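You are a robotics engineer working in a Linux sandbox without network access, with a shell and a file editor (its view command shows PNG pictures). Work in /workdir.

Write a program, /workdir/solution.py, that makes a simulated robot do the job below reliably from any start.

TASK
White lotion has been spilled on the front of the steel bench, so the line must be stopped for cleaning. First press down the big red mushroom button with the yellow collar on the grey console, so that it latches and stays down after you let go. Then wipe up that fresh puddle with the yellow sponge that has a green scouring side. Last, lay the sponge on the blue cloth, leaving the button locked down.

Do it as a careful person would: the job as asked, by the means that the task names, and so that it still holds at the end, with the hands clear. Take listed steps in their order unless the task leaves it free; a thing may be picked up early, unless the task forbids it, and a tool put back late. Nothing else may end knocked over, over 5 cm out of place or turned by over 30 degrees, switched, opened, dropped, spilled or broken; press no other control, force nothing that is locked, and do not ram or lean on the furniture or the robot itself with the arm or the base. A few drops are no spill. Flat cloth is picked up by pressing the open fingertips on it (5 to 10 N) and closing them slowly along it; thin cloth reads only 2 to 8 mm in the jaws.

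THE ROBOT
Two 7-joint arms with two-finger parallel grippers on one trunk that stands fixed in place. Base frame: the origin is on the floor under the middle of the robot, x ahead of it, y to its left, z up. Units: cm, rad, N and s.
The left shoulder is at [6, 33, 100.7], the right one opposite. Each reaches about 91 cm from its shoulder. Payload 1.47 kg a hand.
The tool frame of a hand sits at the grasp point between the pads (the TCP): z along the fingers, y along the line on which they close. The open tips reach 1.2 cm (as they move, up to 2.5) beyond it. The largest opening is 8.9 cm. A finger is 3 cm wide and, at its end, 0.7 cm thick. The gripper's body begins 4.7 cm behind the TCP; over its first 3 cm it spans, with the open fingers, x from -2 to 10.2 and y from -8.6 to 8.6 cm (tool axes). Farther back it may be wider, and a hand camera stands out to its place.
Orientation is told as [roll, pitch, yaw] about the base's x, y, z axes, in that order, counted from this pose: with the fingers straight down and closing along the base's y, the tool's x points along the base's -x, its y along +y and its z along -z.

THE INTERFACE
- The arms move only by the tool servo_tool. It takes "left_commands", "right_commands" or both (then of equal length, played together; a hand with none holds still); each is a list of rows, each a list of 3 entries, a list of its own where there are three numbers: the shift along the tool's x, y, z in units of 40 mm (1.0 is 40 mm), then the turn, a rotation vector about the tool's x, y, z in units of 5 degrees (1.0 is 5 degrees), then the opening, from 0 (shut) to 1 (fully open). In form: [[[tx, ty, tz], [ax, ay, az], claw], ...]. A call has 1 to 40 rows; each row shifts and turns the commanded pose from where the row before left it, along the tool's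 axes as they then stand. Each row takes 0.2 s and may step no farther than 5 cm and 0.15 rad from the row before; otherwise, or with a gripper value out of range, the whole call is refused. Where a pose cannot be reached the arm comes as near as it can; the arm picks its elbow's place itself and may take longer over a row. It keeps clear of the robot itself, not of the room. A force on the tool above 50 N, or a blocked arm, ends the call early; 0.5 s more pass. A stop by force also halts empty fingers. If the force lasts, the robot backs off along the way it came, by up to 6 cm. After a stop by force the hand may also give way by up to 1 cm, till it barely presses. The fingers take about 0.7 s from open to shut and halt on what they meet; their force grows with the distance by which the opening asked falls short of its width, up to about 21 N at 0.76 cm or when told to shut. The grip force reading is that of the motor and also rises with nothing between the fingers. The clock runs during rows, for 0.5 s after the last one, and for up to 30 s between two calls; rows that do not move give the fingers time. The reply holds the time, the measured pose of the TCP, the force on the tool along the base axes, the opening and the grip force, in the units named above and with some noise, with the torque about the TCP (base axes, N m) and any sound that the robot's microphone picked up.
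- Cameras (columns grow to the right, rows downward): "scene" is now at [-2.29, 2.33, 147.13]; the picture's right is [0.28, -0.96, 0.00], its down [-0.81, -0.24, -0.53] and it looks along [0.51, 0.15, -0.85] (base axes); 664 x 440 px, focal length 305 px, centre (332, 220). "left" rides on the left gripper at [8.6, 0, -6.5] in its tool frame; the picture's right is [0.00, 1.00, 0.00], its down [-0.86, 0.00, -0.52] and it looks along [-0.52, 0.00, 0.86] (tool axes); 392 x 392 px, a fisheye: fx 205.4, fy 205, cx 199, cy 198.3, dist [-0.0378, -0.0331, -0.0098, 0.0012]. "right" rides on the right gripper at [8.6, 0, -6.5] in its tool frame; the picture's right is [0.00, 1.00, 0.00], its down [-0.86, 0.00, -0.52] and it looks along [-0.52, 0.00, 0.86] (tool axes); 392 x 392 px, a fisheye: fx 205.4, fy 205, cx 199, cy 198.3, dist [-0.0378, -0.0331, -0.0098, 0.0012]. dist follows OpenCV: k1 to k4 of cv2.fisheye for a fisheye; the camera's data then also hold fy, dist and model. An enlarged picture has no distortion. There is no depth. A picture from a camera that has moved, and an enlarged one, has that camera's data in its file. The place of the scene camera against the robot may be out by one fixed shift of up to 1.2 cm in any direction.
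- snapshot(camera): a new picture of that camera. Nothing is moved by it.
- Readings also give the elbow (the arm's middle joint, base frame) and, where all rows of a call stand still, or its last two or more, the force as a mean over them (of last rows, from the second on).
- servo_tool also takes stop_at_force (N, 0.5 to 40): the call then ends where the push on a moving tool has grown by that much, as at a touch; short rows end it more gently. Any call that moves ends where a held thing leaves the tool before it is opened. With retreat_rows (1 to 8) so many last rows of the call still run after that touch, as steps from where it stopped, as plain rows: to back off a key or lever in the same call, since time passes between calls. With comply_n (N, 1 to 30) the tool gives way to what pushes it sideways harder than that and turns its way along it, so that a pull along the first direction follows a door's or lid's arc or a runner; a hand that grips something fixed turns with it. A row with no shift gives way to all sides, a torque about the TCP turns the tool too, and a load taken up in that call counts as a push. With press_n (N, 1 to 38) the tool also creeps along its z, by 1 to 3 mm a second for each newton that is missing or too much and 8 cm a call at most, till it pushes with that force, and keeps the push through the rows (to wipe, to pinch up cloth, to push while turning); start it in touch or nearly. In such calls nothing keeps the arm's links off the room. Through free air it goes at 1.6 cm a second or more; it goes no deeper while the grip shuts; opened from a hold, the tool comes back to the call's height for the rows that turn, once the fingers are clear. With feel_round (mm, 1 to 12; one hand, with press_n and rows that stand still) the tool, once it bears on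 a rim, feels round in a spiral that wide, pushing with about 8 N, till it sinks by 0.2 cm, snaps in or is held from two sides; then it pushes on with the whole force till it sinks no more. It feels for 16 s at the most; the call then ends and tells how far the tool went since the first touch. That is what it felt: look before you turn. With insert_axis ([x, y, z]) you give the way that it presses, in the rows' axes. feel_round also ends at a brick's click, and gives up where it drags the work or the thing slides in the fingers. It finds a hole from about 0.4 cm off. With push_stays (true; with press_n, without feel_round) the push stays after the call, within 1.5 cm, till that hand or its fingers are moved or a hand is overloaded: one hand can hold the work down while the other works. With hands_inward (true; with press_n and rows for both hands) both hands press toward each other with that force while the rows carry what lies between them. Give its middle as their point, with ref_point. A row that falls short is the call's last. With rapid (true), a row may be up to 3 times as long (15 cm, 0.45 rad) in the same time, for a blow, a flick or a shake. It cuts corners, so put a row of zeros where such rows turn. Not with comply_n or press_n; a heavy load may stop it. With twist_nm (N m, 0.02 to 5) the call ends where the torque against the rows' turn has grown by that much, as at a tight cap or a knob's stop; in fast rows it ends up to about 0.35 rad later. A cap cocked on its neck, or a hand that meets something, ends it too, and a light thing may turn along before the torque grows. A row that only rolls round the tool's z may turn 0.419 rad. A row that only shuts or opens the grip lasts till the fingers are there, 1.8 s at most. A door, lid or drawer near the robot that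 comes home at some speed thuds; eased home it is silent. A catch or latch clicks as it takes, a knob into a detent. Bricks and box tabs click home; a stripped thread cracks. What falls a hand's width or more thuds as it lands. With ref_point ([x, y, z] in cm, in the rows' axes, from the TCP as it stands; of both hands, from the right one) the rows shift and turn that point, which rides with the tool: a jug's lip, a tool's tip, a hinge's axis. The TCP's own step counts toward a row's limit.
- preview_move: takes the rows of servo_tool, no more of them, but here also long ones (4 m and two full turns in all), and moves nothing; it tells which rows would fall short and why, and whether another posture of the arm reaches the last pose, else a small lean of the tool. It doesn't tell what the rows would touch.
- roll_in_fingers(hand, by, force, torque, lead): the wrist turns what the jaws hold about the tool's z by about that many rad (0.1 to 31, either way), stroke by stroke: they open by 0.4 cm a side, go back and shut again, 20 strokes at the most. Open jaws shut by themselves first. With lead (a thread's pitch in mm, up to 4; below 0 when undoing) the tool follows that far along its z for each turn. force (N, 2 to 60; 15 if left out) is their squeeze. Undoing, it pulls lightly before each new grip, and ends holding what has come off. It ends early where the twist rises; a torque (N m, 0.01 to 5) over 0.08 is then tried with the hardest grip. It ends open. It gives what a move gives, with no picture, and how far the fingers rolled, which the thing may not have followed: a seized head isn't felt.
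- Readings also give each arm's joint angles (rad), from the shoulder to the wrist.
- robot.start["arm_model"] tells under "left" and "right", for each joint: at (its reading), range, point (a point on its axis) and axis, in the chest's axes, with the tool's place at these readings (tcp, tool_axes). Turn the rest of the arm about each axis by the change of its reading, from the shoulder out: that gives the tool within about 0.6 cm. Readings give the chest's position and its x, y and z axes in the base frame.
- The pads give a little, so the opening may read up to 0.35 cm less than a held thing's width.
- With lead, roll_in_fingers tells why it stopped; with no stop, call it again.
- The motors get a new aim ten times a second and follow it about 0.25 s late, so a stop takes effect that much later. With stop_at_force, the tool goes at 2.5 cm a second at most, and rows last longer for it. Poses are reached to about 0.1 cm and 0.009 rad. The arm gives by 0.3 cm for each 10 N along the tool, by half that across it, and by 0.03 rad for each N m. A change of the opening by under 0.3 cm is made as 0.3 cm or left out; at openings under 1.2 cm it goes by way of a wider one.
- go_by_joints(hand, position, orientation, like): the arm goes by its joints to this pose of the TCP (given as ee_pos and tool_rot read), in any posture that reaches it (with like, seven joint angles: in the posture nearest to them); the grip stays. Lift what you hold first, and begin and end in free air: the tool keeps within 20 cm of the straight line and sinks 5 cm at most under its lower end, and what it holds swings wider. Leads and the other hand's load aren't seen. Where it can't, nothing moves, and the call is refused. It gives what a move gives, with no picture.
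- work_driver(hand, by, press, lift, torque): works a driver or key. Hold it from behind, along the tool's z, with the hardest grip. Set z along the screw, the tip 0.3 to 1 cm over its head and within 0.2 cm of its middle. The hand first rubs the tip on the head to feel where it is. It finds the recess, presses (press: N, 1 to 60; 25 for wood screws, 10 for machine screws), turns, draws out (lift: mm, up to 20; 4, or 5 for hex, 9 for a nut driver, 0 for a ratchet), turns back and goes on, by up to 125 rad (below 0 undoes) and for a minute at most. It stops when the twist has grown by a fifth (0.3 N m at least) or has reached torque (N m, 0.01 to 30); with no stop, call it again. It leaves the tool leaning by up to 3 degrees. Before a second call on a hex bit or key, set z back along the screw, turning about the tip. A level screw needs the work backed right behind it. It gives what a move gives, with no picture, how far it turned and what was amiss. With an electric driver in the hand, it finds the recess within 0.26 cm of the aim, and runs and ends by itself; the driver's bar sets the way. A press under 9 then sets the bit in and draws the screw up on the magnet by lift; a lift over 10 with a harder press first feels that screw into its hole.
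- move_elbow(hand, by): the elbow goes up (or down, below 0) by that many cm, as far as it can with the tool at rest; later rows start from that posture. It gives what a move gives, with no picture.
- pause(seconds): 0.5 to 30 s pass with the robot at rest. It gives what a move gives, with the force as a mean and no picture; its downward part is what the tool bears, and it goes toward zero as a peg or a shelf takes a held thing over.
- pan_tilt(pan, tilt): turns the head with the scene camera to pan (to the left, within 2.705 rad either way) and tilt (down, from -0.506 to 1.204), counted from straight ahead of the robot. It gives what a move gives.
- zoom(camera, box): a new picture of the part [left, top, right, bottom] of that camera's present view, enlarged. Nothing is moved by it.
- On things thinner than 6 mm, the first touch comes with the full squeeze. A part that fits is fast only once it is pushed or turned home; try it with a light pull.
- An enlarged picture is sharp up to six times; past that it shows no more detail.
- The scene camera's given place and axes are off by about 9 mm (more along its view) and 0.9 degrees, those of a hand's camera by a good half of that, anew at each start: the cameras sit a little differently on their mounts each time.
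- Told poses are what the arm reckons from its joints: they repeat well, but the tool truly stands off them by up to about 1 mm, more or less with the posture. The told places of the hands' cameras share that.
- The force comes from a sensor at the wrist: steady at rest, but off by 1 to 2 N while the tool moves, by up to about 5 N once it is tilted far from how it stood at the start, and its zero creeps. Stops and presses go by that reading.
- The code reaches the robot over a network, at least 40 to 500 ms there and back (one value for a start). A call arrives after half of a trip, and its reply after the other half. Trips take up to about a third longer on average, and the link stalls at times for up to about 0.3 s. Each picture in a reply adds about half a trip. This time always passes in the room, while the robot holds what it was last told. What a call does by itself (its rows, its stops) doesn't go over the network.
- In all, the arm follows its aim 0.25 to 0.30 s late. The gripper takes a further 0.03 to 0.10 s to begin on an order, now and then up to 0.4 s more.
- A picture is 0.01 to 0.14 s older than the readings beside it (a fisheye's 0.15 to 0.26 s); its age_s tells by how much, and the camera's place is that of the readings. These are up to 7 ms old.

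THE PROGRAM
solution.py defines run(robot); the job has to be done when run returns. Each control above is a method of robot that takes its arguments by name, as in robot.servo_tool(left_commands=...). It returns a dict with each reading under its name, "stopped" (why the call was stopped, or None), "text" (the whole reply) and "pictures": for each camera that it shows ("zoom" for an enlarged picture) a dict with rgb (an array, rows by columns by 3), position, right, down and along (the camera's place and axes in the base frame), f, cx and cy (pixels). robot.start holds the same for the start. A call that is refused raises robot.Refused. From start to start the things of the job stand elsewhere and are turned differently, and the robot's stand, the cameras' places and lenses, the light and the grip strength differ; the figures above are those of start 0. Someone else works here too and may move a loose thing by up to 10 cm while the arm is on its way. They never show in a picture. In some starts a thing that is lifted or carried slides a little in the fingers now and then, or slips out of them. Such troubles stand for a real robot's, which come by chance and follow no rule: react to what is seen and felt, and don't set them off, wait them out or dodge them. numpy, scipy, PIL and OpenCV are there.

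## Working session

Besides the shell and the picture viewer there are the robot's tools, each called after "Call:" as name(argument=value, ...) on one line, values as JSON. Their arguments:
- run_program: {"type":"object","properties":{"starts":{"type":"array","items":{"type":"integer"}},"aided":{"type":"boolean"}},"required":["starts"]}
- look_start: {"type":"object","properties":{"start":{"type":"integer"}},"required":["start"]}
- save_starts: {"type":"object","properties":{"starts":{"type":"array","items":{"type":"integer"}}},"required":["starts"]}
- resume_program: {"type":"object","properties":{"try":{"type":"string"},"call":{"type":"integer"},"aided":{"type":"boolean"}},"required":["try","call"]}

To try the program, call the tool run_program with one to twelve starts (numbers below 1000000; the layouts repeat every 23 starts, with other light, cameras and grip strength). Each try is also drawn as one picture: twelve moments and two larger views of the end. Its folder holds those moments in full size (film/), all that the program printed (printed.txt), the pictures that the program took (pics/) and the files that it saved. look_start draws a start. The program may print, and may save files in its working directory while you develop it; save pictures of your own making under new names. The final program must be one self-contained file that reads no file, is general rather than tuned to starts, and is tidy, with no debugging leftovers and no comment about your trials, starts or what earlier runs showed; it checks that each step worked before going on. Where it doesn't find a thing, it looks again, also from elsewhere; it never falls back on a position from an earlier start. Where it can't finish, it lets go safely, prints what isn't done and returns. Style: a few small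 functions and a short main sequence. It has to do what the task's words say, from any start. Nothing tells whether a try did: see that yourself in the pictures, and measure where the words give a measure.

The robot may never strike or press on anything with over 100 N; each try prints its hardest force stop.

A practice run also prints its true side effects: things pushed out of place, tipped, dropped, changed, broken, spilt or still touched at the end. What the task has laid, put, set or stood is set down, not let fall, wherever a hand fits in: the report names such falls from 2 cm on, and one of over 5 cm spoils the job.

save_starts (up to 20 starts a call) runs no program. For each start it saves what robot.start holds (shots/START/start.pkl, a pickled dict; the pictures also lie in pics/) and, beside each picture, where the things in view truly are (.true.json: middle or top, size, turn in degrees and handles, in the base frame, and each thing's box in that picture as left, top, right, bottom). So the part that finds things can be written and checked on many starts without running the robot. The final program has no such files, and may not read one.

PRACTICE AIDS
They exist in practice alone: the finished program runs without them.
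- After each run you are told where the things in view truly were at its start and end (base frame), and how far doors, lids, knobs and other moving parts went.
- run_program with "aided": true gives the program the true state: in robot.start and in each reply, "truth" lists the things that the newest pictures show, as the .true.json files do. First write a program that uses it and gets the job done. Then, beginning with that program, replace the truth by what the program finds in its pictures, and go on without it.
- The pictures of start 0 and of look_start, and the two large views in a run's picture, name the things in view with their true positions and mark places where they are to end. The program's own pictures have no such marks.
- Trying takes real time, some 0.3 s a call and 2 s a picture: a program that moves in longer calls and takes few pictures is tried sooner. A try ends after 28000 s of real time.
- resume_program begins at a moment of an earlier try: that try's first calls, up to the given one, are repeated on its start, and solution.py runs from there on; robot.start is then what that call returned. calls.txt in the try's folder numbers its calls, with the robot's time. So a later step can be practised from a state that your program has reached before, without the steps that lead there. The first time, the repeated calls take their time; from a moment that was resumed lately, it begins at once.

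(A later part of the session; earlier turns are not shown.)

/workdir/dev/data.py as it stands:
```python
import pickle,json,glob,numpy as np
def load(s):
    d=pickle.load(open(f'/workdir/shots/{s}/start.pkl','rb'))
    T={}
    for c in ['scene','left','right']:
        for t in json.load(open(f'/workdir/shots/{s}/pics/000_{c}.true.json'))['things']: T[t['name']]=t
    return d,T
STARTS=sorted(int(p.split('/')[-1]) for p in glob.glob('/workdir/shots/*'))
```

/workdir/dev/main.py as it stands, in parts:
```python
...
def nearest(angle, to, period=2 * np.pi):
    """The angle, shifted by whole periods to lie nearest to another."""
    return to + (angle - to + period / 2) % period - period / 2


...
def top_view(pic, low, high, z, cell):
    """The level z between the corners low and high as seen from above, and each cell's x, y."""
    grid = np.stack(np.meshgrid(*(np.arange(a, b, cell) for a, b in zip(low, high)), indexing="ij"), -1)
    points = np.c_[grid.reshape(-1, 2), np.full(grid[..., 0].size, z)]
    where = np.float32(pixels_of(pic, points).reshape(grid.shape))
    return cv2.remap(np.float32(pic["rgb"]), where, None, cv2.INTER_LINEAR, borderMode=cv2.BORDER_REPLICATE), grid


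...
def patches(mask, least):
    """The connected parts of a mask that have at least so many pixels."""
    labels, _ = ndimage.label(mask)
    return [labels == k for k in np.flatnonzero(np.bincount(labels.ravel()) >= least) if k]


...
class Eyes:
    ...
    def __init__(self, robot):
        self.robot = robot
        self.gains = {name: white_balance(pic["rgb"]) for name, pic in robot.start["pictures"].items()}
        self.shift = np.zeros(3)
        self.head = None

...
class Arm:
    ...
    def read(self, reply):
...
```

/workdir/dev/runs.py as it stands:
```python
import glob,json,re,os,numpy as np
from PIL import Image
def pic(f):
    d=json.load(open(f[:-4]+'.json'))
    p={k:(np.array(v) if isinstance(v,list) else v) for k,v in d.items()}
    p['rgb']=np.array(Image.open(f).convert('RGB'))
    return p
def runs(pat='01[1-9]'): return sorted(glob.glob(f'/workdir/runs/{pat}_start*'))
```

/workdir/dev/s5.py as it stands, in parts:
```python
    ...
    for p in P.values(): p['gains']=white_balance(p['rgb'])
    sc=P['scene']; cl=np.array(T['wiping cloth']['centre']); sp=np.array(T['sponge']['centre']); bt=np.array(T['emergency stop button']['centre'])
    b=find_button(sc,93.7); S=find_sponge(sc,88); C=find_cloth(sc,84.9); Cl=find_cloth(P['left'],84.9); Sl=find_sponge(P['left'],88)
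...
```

```bash
cd /workdir && cat > dev/m1.py <<'E'
import sys; sys.path.insert(0,'dev')
from runs import *; from main import *
import ast
for d in runs():
    zs=sorted(glob.glob(d+'/pics/*zoom.png'))
    log=open(d+'/log.txt').read()
    boxes=re.findall(r"'box', (\[.*?\]), (\[.*?\]), np.float64\((.*?)\)",log)
    # shift
    m=re.findall(r"> find_(?:sponge|cloth) \[(.*?)\]",log)[:4]
    v=[np.array(list(map(float,x.split()))) for x in m]
    shift=(v[0]-v[1]+v[2]-v[3])/2
    out=[]
    for z,(lo,hi,b) in zip(zs,boxes):
        p=pic(z); p['position']=p['position']+shift
        lo,hi,b=np.array(ast.literal_eval(lo)),np.array(ast.literal_eval(hi)),float(b)
        cell=0.05
        view,grid=top_view(p,lo-1,hi+1,b,cell)
        within=((grid>lo)&(grid<hi)).all(2)
        g=view[...,:2].mean(2)
        fine,broad=(cv2.GaussianBlur(g,(0,0),bl/cell) for bl in (0.1,0.4))
        det=(fine-broad)[within]
        mad=np.median(np.abs(det))
        out.append(f"[mx{det.max():5.1f} mad{mad:.2f} a3={np.sum(det>3)*cell**2:.2f} a4={np.sum(det>4)*cell**2:.2f}]")
    print(d[-9:],*out)
E
python3 dev/m1.py; python3 -c "
import sys; sys.path.insert(0,'dev')
from data import *
d,T=load(0); print(d['arm_model']['left']['range']); print(T['jar puck']); print(T['sponge'])"
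```

```text
11_start2 [mx 34.3 mad0.30 a3=1.73 a4=1.55] [mx 22.6 mad0.34 a3=0.21 a4=0.18] [mx  2.6 mad0.37 a3=0.00 a4=0.00]
1_start22 [mx 36.9 mad0.29 a3=2.78 a4=2.63] [mx 20.6 mad0.30 a3=0.48 a4=0.45] [mx  2.0 mad0.31 a3=0.00 a4=0.00]
11_start5 [mx 40.7 mad0.35 a3=1.03 a4=0.97] [mx 26.9 mad0.39 a3=0.22 a4=0.18] [mx  3.0 mad0.41 a3=0.00 a4=0.00]
11_start7 [mx 41.4 mad0.26 a3=1.89 a4=1.76] [mx  2.1 mad0.27 a3=0.00 a4=0.00]
1_start71 [mx 35.8 mad0.33 a3=2.91 a4=2.69] [mx 40.7 mad0.33 a3=0.39 a4=0.36] [mx  2.7 mad0.35 a3=0.00 a4=0.00]
1_start90 [mx 34.3 mad0.40 a3=1.60 a4=1.51] [mx 12.1 mad0.46 a3=0.21 a4=0.18] [mx  3.3 mad0.50 a3=0.03 a4=0.00]
_start100 [mx 40.8 mad0.39 a3=2.89 a4=2.68] [mx 20.3 mad0.42 a3=0.57 a4=0.53] [mx  3.4 mad0.46 a3=0.03 a4=0.00]
_start101
_start102 [mx 37.9 mad0.31 a3=1.35 a4=1.25] [mx  1.9 mad0.33 a3=0.00 a4=0.00]
_start103 [mx 34.2 mad0.42 a3=1.92 a4=1.78] [mx  3.3 mad0.46 a3=0.02 a4=0.00]
_start104 [mx 39.6 mad0.26 a3=2.19 a4=2.08] [mx 33.0 mad0.27 a3=0.57 a4=0.51] [mx  2.1 mad0.27 a3=0.00 a4=0.00]
_start105 [mx 31.5 mad0.28 a3=2.00 a4=1.81] [mx  6.3 mad0.29 a3=0.11 a4=0.07] [mx  2.0 mad0.30 a3=0.00 a4=0.00] [mx  2.2 mad0.32 a3=0.00 a4=0.00] [mx  2.3 mad0.33 a3=0.00 a4=0.00] [mx  2.3 mad0.33 a3=0.00 a4=0.00]
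_start106 [mx 37.7 mad0.26 a3=1.84 a4=1.69] [mx 21.2 mad0.25 a3=0.41 a4=0.35] [mx  2.1 mad0.25 a3=0.00 a4=0.00] [mx  2.1 mad0.25 a3=0.00 a4=0.00]
_start107 [mx 35.2 mad0.25 a3=1.89 a4=1.75] [mx 16.0 mad0.25 a3=0.15 a4=0.13] [mx  2.0 mad0.25 a3=0.00 a4=0.00] [mx  1.7 mad0.25 a3=0.00 a4=0.00]
_start108 [mx 39.2 mad0.41 a3=1.79 a4=1.58] [mx  8.3 mad0.44 a3=0.39 a4=0.28] [mx  3.2 mad0.48 a3=0.01 a4=0.00]
_start109 [mx 37.8 mad0.28 a3=1.76 a4=1.63] [mx 41.7 mad0.30 a3=0.27 a4=0.26] [mx  2.4 mad0.32 a3=0.00 a4=0.00]
_start110 [mx 36.2 mad0.27 a3=2.80 a4=2.58] [mx  1.9 mad0.27 a3=0.00 a4=0.00]
_start111 [mx 35.0 mad0.30 a3=2.38 a4=2.18] [mx  7.3 mad0.30 a3=0.15 a4=0.10] [mx  2.3 mad0.31 a3=0.00 a4=0.00] [mx  2.2 mad0.30 a3=0.00 a4=0.00]
[[-3.05433, 3.05433], [-2.02458, 2.05949], [-3.05433, 3.05433], [-0.05236, 3.15905], [-3.05433, 3.05433], [-1.65806, 3.10669], [-3.05433, 3.05433]]
{'name': 'jar puck', 'centre': [58.0, 32.9, 89.2], 'size': [11.1, 14.7, 8.9], 'yaw': -87.0, 'tilt': 0, 'foot_top_z': [84.8, 93.7], 'box': [391, 198, 404, 235]}
{'name': 'sponge', 'centre': [37.5, 37.5, 86.4], 'corners': [[41.5, 33.9, 85.1], [39.3, 42.6, 85.1], [33.5, 41.1, 86.5], [35.7, 32.4, 87.7]], 'top_z': 88.0}
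```

```bash
cd /workdir && cat > dev/m2.py <<'E'
import sys; sys.path.insert(0,'dev')
from runs import *; from main import *; import data
from multiprocessing import Pool
def cands(pic, bench):
    cell = 0.25
    view, grid = top_view(pic, (15, -50), (70, 60), bench, cell)
    light = ndimage.gaussian_filter(view.min(2), 0.7)
    lift = light - ndimage.grey_opening(light, size=int(14 / cell))
    slope = ndimage.gaussian_gradient_magnitude(light, 0.7)
    found = []
    for level in (8, 14, 22, 32, 45):
        for patch in patches(lift > level, 8 / cell**2):
            inside = ndimage.distance_transform_edt(np.pad(patch,1))[1:-1,1:-1] * cell
            outside = ndimage.distance_transform_edt(~patch) * cell
            ring=(outside > 1) & (outside < 2)
            plain = (inside > 1) | ring
            sharpness = np.percentile(slope[patch & (inside <= cell)], 10) / (np.percentile(slope[plain], 85) + 0.5)
            if inside.max() > 1.3 and sharpness > 2:
                found.append((sharpness, grid[patch], np.percentile(light[ring],10)/np.median(light[patch])))
    return found
def rep(name,pics,true):
    s=name
    for p in pics:
        c=cands(p,85.0)
        good=[x for x in c if np.linalg.norm(x[1].mean(0)-true)<4.5]; bad=[x for x in c if np.linalg.norm(x[1].mean(0)-true)>=4.5]
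        g=max(good,key=lambda x:x[0],default=None); b=max(bad,key=lambda x:x[0],default=None)
        s+=' | '+(f"{g[0]:5.1f} r{g[2]:.2f} {np.ptp(g[1],axis=0)} e{np.round(g[1].mean(0)-true,1)}" if g else 'MISS')+'  bad '+(f"{b[0]:4.1f} r{b[2]:.2f} {np.round(b[1].mean(0))}" if b else '-')
    return s
def one_run(d):
    s=int(d.split('start')[-1]); _,T=data.load(s%23)
    true=np.array(T['wiping cloth']['centre'][:2])+[-1.3,23]
    fs=sorted(glob.glob(d+'/pics/0[1-3]*_left.png'))[0]; n=int(os.path.basename(fs)[:3])
    return rep(d[-9:],[pic(f'{d}/pics/{n+1:03d}_scene.png'),pic(fs)],true)
def one_start(s):
    d,T=data.load(s)
    _,T0=data.load(s%23)
    true=np.array(T0['wiping cloth']['centre'][:2])+[-1.3,23]
    return rep(str(s),[d['pictures']['scene'],d['pictures']['left']],true)
if __name__=='__main__':
    with Pool(4) as P:
        for l in P.map(one_run,runs()): print(l)
        for l in P.map(one_start,data.STARTS[:40]): print(l)
E
nproc; time python3 dev/m2.py
```

```text
2
11_start2 |  11.3 r0.62 [7.5 9. ] e[0.9 2. ]  bad - |   5.4 r0.69 [7.   8.25] e[-0.1  0.5]  bad -
1_start22 |  15.0 r0.62 [7.5  8.75] e[2.  1.3]  bad - |   5.8 r0.73 [7.   8.75] e[-0.2 -0.3]  bad -
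11_start5 |  14.7 r0.65 [7.25 8.75] e[-0.9  1. ]  bad - |   6.6 r0.70 [6.75 8.5 ] e[1.  0.9]  bad -
11_start7 |  15.8 r0.63 [7.25 8.75] e[1.4 1.5]  bad - |   6.9 r0.71 [6.75 8.5 ] e[0.4 0.7]  bad -
1_start71 |  12.7 r0.69 [7.25 9.  ] e[ 1.1 -1.2]  bad - |   6.5 r0.71 [7.   8.25] e[1.1 0.3]  bad -
1_start90 |  11.2 r0.65 [7.25 9.  ] e[0.2 0.3]  bad - |   4.6 r0.78 [7.25 8.25] e[-0.  0.]  bad -
_start100 |  11.5 r0.59 [7.   8.75] e[ 0.7 -1.3]  bad - |   8.6 r0.68 [6.75 8.5 ] e[ 0.4 -0. ]  bad -
_start101 |  14.1 r0.68 [7.25 9.  ] e[0.3 1.2]  bad - |   5.3 r0.72 [7.25 8.75] e[0.2 0.2]  bad -
_start102 |   9.8 r0.68 [7.25 9.  ] e[1.7 0.7]  bad - | MISS  bad -
_start103 |  14.1 r0.64 [7.25 9.  ] e[ 0.6 -0.6]  bad - |   7.4 r0.68 [6.75 8.5 ] e[0.6 0.6]  bad -
_start104 |  14.3 r0.63 [7.25 9.  ] e[0.3 0.4]  bad - |   7.4 r0.71 [7.25 8.75] e[0.6 0.1]  bad -
_start105 |  18.1 r0.66 [7.75 9.25] e[ 2.4 -0.4]  bad - |   7.4 r0.72 [6.75 8.5 ] e[0.5 0.1]  bad -
_start106 |  16.2 r0.66 [7.25 8.75] e[1.3 1. ]  bad - |   4.4 r0.74 [6.5 8.5] e[ 0.1 -0.1]  bad -
_start107 |  16.6 r0.66 [7.5 9. ] e[1.4 0.6]  bad - |   6.0 r0.70 [6.75 8.75] e[0.7 0.4]  bad -
_start108 |  12.4 r0.66 [7.25 9.  ] e[ 0.8 -0.2]  bad - |   6.4 r0.69 [6.75 8.5 ] e[ 0.  -0.1]  bad -
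_start109 |  11.5 r0.65 [7.25 9.  ] e[0.1 1.1]  bad  2.1 r0.46 [ 25. -13.] |   8.3 r0.71 [7.25 8.75] e[ 0.3 -0.2]  bad -
_start110 |  14.0 r0.64 [7.5  9.25] e[ 2.6 -0.2]  bad - |   6.4 r0.73 [7.  8.5] e[-0.5  0.6]  bad -
_start111 |  16.7 r0.64 [7.25 9.  ] e[-0.5  0.9]  bad - |   8.5 r0.72 [7.  8.5] e[0.9 0.1]  bad -
0 |  13.7 r0.64 [7.25 9.  ] e[-0.8  1. ]  bad - |   7.2 r0.68 [6.5  8.75] e[-0.1  0.1]  bad -
1 |  11.1 r0.66 [7.   8.75] e[-2.2 -0.9]  bad  5.6 r0.39 [ 22. -20.] |   4.8 r0.70 [7. 9.] e[-0.4 -0. ]  bad -
2 |  10.7 r0.63 [7.25 9.  ] e[0.8 1.9]  bad - |   4.9 r0.72 [7. 8.] e[ 0.2 -0.6]  bad -
3 |  15.5 r0.65 [7.25 9.  ] e[1.1 1.5]  bad - |   7.3 r0.67 [7.  8.5] e[-0.4  0.1]  bad -
4 |  14.2 r0.70 [7.25 9.  ] e[-0.   0.7]  bad  2.5 r0.42 [ 30. -14.] |   8.3 r0.67 [7.   9.25] e[-1.4  0.3]  bad -
5 |  14.7 r0.65 [7.   8.75] e[-0.9  1. ]  bad - |   5.7 r0.67 [7. 9.] e[-0.8 -0.9]  bad -
6 |  14.6 r0.60 [7.25 9.  ] e[0.8 1.1]  bad - |   9.8 r0.69 [7.   8.75] e[0.1 0.4]  bad -
7 |  16.0 r0.63 [7.25 9.  ] e[1.5 1.7]  bad - |   6.8 r0.67 [7.   8.75] e[-0.5 -0.5]  bad -
8 |  11.6 r0.64 [7.25 8.75] e[1.1 0. ]  bad  3.4 r0.46 [ 26. -14.] |   5.5 r0.70 [7.  8.5] e[-0.1  0.7]  bad -
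9 |  12.0 r0.62 [7. 9.] e[ 0.7 -0. ]  bad - |   7.0 r0.68 [7.25 8.5 ] e[-0.7 -0.1]  bad -
10 |  11.2 r0.63 [7.5 9. ] e[0.3 0.5]  bad - |   4.2 r0.75 [7.   8.75] e[-0.1  0.3]  bad -
11 |  16.0 r0.65 [7.5 9. ] e[1.1 2.7]  bad - | MISS  bad -
12 |  14.1 r0.56 [7.25 8.75] e[-1.2  0.6]  bad - |   9.3 r0.67 [7.  8.5] e[-0.4  0.3]  bad -
13 |  12.9 r0.63 [7.25 9.  ] e[ 0.1 -1.6]  bad  2.3 r0.47 [ 29. -14.] |   6.5 r0.73 [7.  8.5] e[-0.7  0.7]  bad -
14 |  14.7 r0.68 [7.25 9.  ] e[1.1 0.8]  bad - |   3.0 r0.72 [6.5 8.5] e[ 0.  -0.3]  bad -
15 |  15.1 r0.64 [7.25 9.  ] e[-0.  -0.6]  bad  3.0 r0.45 [ 24. -15.] |   5.6 r0.69 [6.75 8.5 ] e[-0.6 -0. ]  bad -
16 |  16.6 r0.63 [7.5 9. ] e[-0.6  0.6]  bad - |   3.3 r0.70 [7.  8.5] e[-0.   0.9]  bad -
17 |  12.6 r0.69 [7.25 8.75] e[0.8 0.3]  bad - | MISS  bad -
18 |  13.5 r0.62 [7.   8.75] e[-0.5 -2. ]  bad - |   6.4 r0.67 [7.  8.5] e[0.3 0.3]  bad -
19 |  13.7 r0.65 [7.   8.75] e[0.5 1. ]  bad - |   7.7 r0.68 [7.  8.5] e[-0.4  0.6]  bad -
20 |  15.0 r0.63 [7.25 9.25] e[ 0.5 -0.5]  bad - |   5.5 r0.70 [7.   8.75] e[0.  0.3]  bad -
21 |  12.6 r0.70 [7.   8.75] e[0.9 0.2]  bad - |   5.5 r0.71 [6.5  8.25] e[-0.4  0.7]  bad -
22 |  15.7 r0.62 [7.5  9.25] e[1.9 1.3]  bad - |   5.9 r0.72 [6.75 8.75] e[-0.   0.5]  bad -
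23 |  16.1 r0.63 [7.   8.75] e[1.9 1.3]  bad  2.6 r0.48 [ 27. -12.] |   6.7 r0.73 [7.25 8.75] e[ 0.3 -0.1]  bad -
24 |  11.0 r0.64 [7.5 9. ] e[ 2.4 -0.3]  bad - |   3.9 r0.71 [6.75 8.5 ] e[-0.5  0. ]  bad -
25 |  12.4 r0.65 [7.5  9.25] e[ 2.4 -0.7]  bad - |   4.5 r0.70 [6.5 8.5] e[-0.4  0.3]  bad -
26 |  13.2 r0.61 [7.25 9.  ] e[2.5 0.1]  bad - | MISS  bad -
27 |  15.4 r0.68 [7.  8.5] e[ 0.1 -0.1]  bad - |   4.1 r0.75 [7.  8.5] e[ 0.3 -0.9]  bad -
28 |  13.7 r0.65 [7.5 9. ] e[2.6 1.9]  bad - |   5.2 r0.72 [7.   8.75] e[ 0.4 -0.2]  bad -
29 |  15.6 r0.64 [7.25 9.  ] e[0.1 0.1]  bad - |   7.9 r0.66 [6.75 8.5 ] e[ 0.2 -0.1]  bad -
30 |  13.5 r0.71 [7.25 9.  ] e[-0.5 -0. ]  bad - |   4.6 r0.69 [6.5  8.25] e[0.8 0. ]  bad -
31 |  14.5 r0.61 [7.  8.5] e[2.2 1.7]  bad - |   6.5 r0.68 [7.   8.75] e[ 0.1 -0.4]  bad -
32 |  13.2 r0.64 [7.25 9.  ] e[ 0.8 -2.2]  bad - |   6.4 r0.67 [7.  8.5] e[-0.1 -0.2]  bad -
33 |  15.5 r0.64 [7.25 9.  ] e[1.  1.4]  bad - |   6.1 r0.68 [7.   8.75] e[-0.2  0. ]  bad -
34 |  14.5 r0.64 [7.25 9.  ] e[-0.2  0.8]  bad - |   5.3 r0.68 [6.5 8.5] e[0.2 0.2]  bad -
35 |  13.3 r0.61 [7.5 9. ] e[2.2 1.5]  bad - |   7.6 r0.72 [6.75 8.25] e[-0.5  0. ]  bad -
36 |  15.6 r0.60 [7.5  9.25] e[2.4 0.9]  bad - |   7.2 r0.68 [7.   8.75] e[-0.2 -0.1]  bad -
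37 |  13.5 r0.69 [7.25 8.75] e[ 1.  -0.5]  bad - | MISS  bad -
38 |  16.0 r0.66 [7.5 9. ] e[1.7 1.4]  bad  2.1 r0.43 [ 26. -13.] | MISS  bad -
39 |  14.7 r0.68 [7.5 9. ] e[1.2 1.1]  bad  2.2 r0.34 [26. -9.] | MISS  bad -
real	0m17.404s
user	0m33.113s
sys	0m0.369s
```

```bash
cd /workdir && cat > dev/m3.py <<'E'
import sys; sys.path.insert(0,'dev')
import data, numpy as np, cv2
from main import nearest
L={}
for s in data.STARTS:
    _,T=data.load(s)
    L.setdefault(s%23,{}).update({k:v for k,v in T.items() if k in('jar puck','sponge','check scale','wiping cloth')})
def box(c,sz,yaw):
    return cv2.boxPoints(((c[0],c[1]),(sz[0],sz[1]),yaw))
def dist(A,B):
    d=min(min(-cv2.pointPolygonTest(np.float32(B),(float(p[0]),float(p[1])),True) for p in A),min(-cv2.pointPolygonTest(np.float32(A),(float(p[0]),float(p[1])),True) for p in B))
    return d
for l,T in sorted(L.items()):
    if 'jar puck' not in T: print(l,'no puck'); continue
    P=T['jar puck']; pb=box(P['centre'],P['size'],P['yaw'])
    S=T['sponge']; c=np.array(S['corners']); 
    e=[c[1]-c[0],c[2]-c[1]]; e=max(e,key=np.linalg.norm); yaw=nearest(np.arctan2(e[1],e[0]),0,np.pi)
    ax=-np.array([np.cos(yaw),np.sin(yaw)]); ay=np.array([-ax[1],ax[0]])
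    hb=np.array([np.array(S['centre'][:2])+a*ax+b*ay for a,b in((-2,-8.6),(10.2,-8.6),(10.2,8.6),(-2,8.6))])
    px=T['wiping cloth']['centre'][0]-1.3
    sc=T.get('check scale'); sb=box(sc['centre'],sc['size'],sc['yaw'])
    print(l,'sponge',S['centre'][:2],round(np.degrees(yaw)),'puck x0 %.1f y %.0f..%.0f'%(pb[:,0].min(),pb[:,1].min(),pb[:,1].max()),'grasp clear %.1f'%dist(hb,pb),'| puddle x %.1f wipe clear %.1f scale front %.1f'%(px,pb[:,0].min()-px-10.2,sb[:,0].min()))
E
python3 dev/m3.py
```

```text
0 sponge [37.5, 37.5] -76 puck x0 50.4 y 27..39 grasp clear 4.1 | puddle x 35.0 wipe clear 5.2 scale front 50.5
1 sponge [27.4, 29.5] 40 puck x0 50.4 y 31..43 grasp clear 17.9 | puddle x 35.0 wipe clear 5.2 scale front 50.5
2 sponge [30.0, 33.0] 17 puck x0 50.4 y 29..41 grasp clear 16.9 | puddle x 35.0 wipe clear 5.2 scale front 50.5
3 sponge [28.9, 41.9] -80 puck x0 50.4 y 30..42 grasp clear 12.7 | puddle x 35.0 wipe clear 5.2 scale front 50.5
4 sponge [42.7, 23.9] 48 puck x0 55.4 y 31..43 grasp clear 12.4 | puddle x 40.0 wipe clear 5.2 scale front 55.5
5 sponge [26.2, 36.1] 79 puck x0 53.6 y 22..33 grasp clear 18.9 | puddle x 35.0 wipe clear 8.4 scale front 53.4
6 sponge [35.0, 35.8] 89 puck x0 50.4 y 35..47 grasp clear 7.1 | puddle x 35.0 wipe clear 5.2 scale front 50.5
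7 sponge [42.4, 37.8] -42 puck x0 50.4 y 38..50 grasp clear 1.0 | puddle x 35.0 wipe clear 5.2 scale front 50.5
8 sponge [38.3, 23.3] -65 puck x0 50.4 y 34..46 grasp clear 7.5 | puddle x 35.0 wipe clear 5.2 scale front 50.5
9 sponge [42.0, 37.2] -31 puck x0 58.5 y 22..33 grasp clear 14.4 | puddle x 40.0 wipe clear 8.3 scale front 58.5
10 sponge [36.0, 25.7] -55 puck x0 50.4 y 31..43 grasp clear 7.0 | puddle x 35.0 wipe clear 5.2 scale front 50.5
11 sponge [41.1, 34.7] -32 puck x0 50.4 y 36..48 grasp clear 3.3 | puddle x 35.0 wipe clear 5.2 scale front 50.5
12 sponge [33.1, 35.6] 29 puck x0 55.4 y 26..38 grasp clear 16.7 | puddle x 40.0 wipe clear 5.2 scale front 55.5
13 sponge [34.7, 38.7] -33 puck x0 55.4 y 31..42 grasp clear 14.7 | puddle x 40.0 wipe clear 5.2 scale front 55.5
14 sponge [43.0, 33.9] 37 puck x0 50.4 y 33..45 grasp clear 3.9 | puddle x 35.0 wipe clear 5.2 scale front 50.5
15 sponge [42.1, 38.7] -45 puck x0 50.4 y 28..40 grasp clear 3.5 | puddle x 35.0 wipe clear 5.2 scale front 50.5
16 sponge [37.5, 31.7] -16 puck x0 50.4 y 30..42 grasp clear 8.7 | puddle x 35.0 wipe clear 5.2 scale front 50.5
17 sponge [30.5, 26.2] -14 puck x0 50.4 y 26..38 grasp clear 16.0 | puddle x 35.0 wipe clear 5.2 scale front 50.5
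18 sponge [46.2, 30.4] -27 puck x0 55.4 y 30..42 grasp clear 3.8 | puddle x 40.0 wipe clear 5.2 scale front 55.5
19 sponge [34.3, 37.7] -75 puck x0 55.4 y 34..46 grasp clear 12.6 | puddle x 40.0 wipe clear 5.2 scale front 55.5
20 sponge [37.5, 35.6] 48 puck x0 50.4 y 38..50 grasp clear 8.8 | puddle x 35.0 wipe clear 5.2 scale front 50.5
21 sponge [33.6, 24.9] -10 puck x0 55.4 y 26..37 grasp clear 18.4 | puddle x 40.0 wipe clear 5.2 scale front 55.5
22 sponge [27.7, 40.1] -41 puck x0 46.3 y 22..33 grasp clear 16.9 | puddle x 35.0 wipe clear 1.1 scale front 46.4
```

```bash
cd /workdir && ls runs/011_start22/film runs/011_start22/pics | tr '\n' ' '; python3 - <<'E'
from PIL import Image
import glob
a=Image.open(sorted(glob.glob('/workdir/runs/011_start22/pics/0[23]*_left.png'))[0]).convert('RGB').resize((784,784),Image.LANCZOS)
b=Image.open('/workdir/runs/012_start107/pics/'+sorted(f.split('/')[-1] for f in glob.glob('/workdir/runs/012_start107/pics/03*_left.png'))[0]).convert('RGB').resize((784,784),Image.LANCZOS)
W=Image.new('RGB',(1568,784)); W.paste(a,(0,0)); W.paste(b,(784,0)); W.save('/workdir/dev/a.png')
E
```

```text
runs/011_start22/film: 00_0s.png 01_17s.png 02_37s.png 03_45s.png 04_65s.png 05_82s.png 06_100s.png 07_107s.png 08_132s.png 09_142s.png 10_158s.png 11_178s.png  runs/011_start22/pics: 000_left.json 000_left.png 000_right.json 000_right.png 000_scene.json 000_scene.png 004_scene.json 004_scene.png 006_right.json 006_right.png 009_right.json 009_right.png 022_scene.json 022_scene.png 023_left.json 023_left.png 024_scene.json 024_scene.png 025_scene.json 025_scene.png 028_left.json 028_left.png 031_left.json 031_left.png 033_left.json 033_left.png 037_left.json 037_left.png 054_scene.json 054_scene.png 055_zoom.json 055_zoom.png 056_scene.json 056_scene.png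 067_scene.json 067_scene.png 068_zoom.json 068_zoom.png 069_scene.json 069_scene.png 079_scene.json 079_scene.png 080_zoom.json 080_zoom.png 081_scene.json 081_scene.png 083_scene.json 083_scene.png 088_left.json 088_left.png 
```

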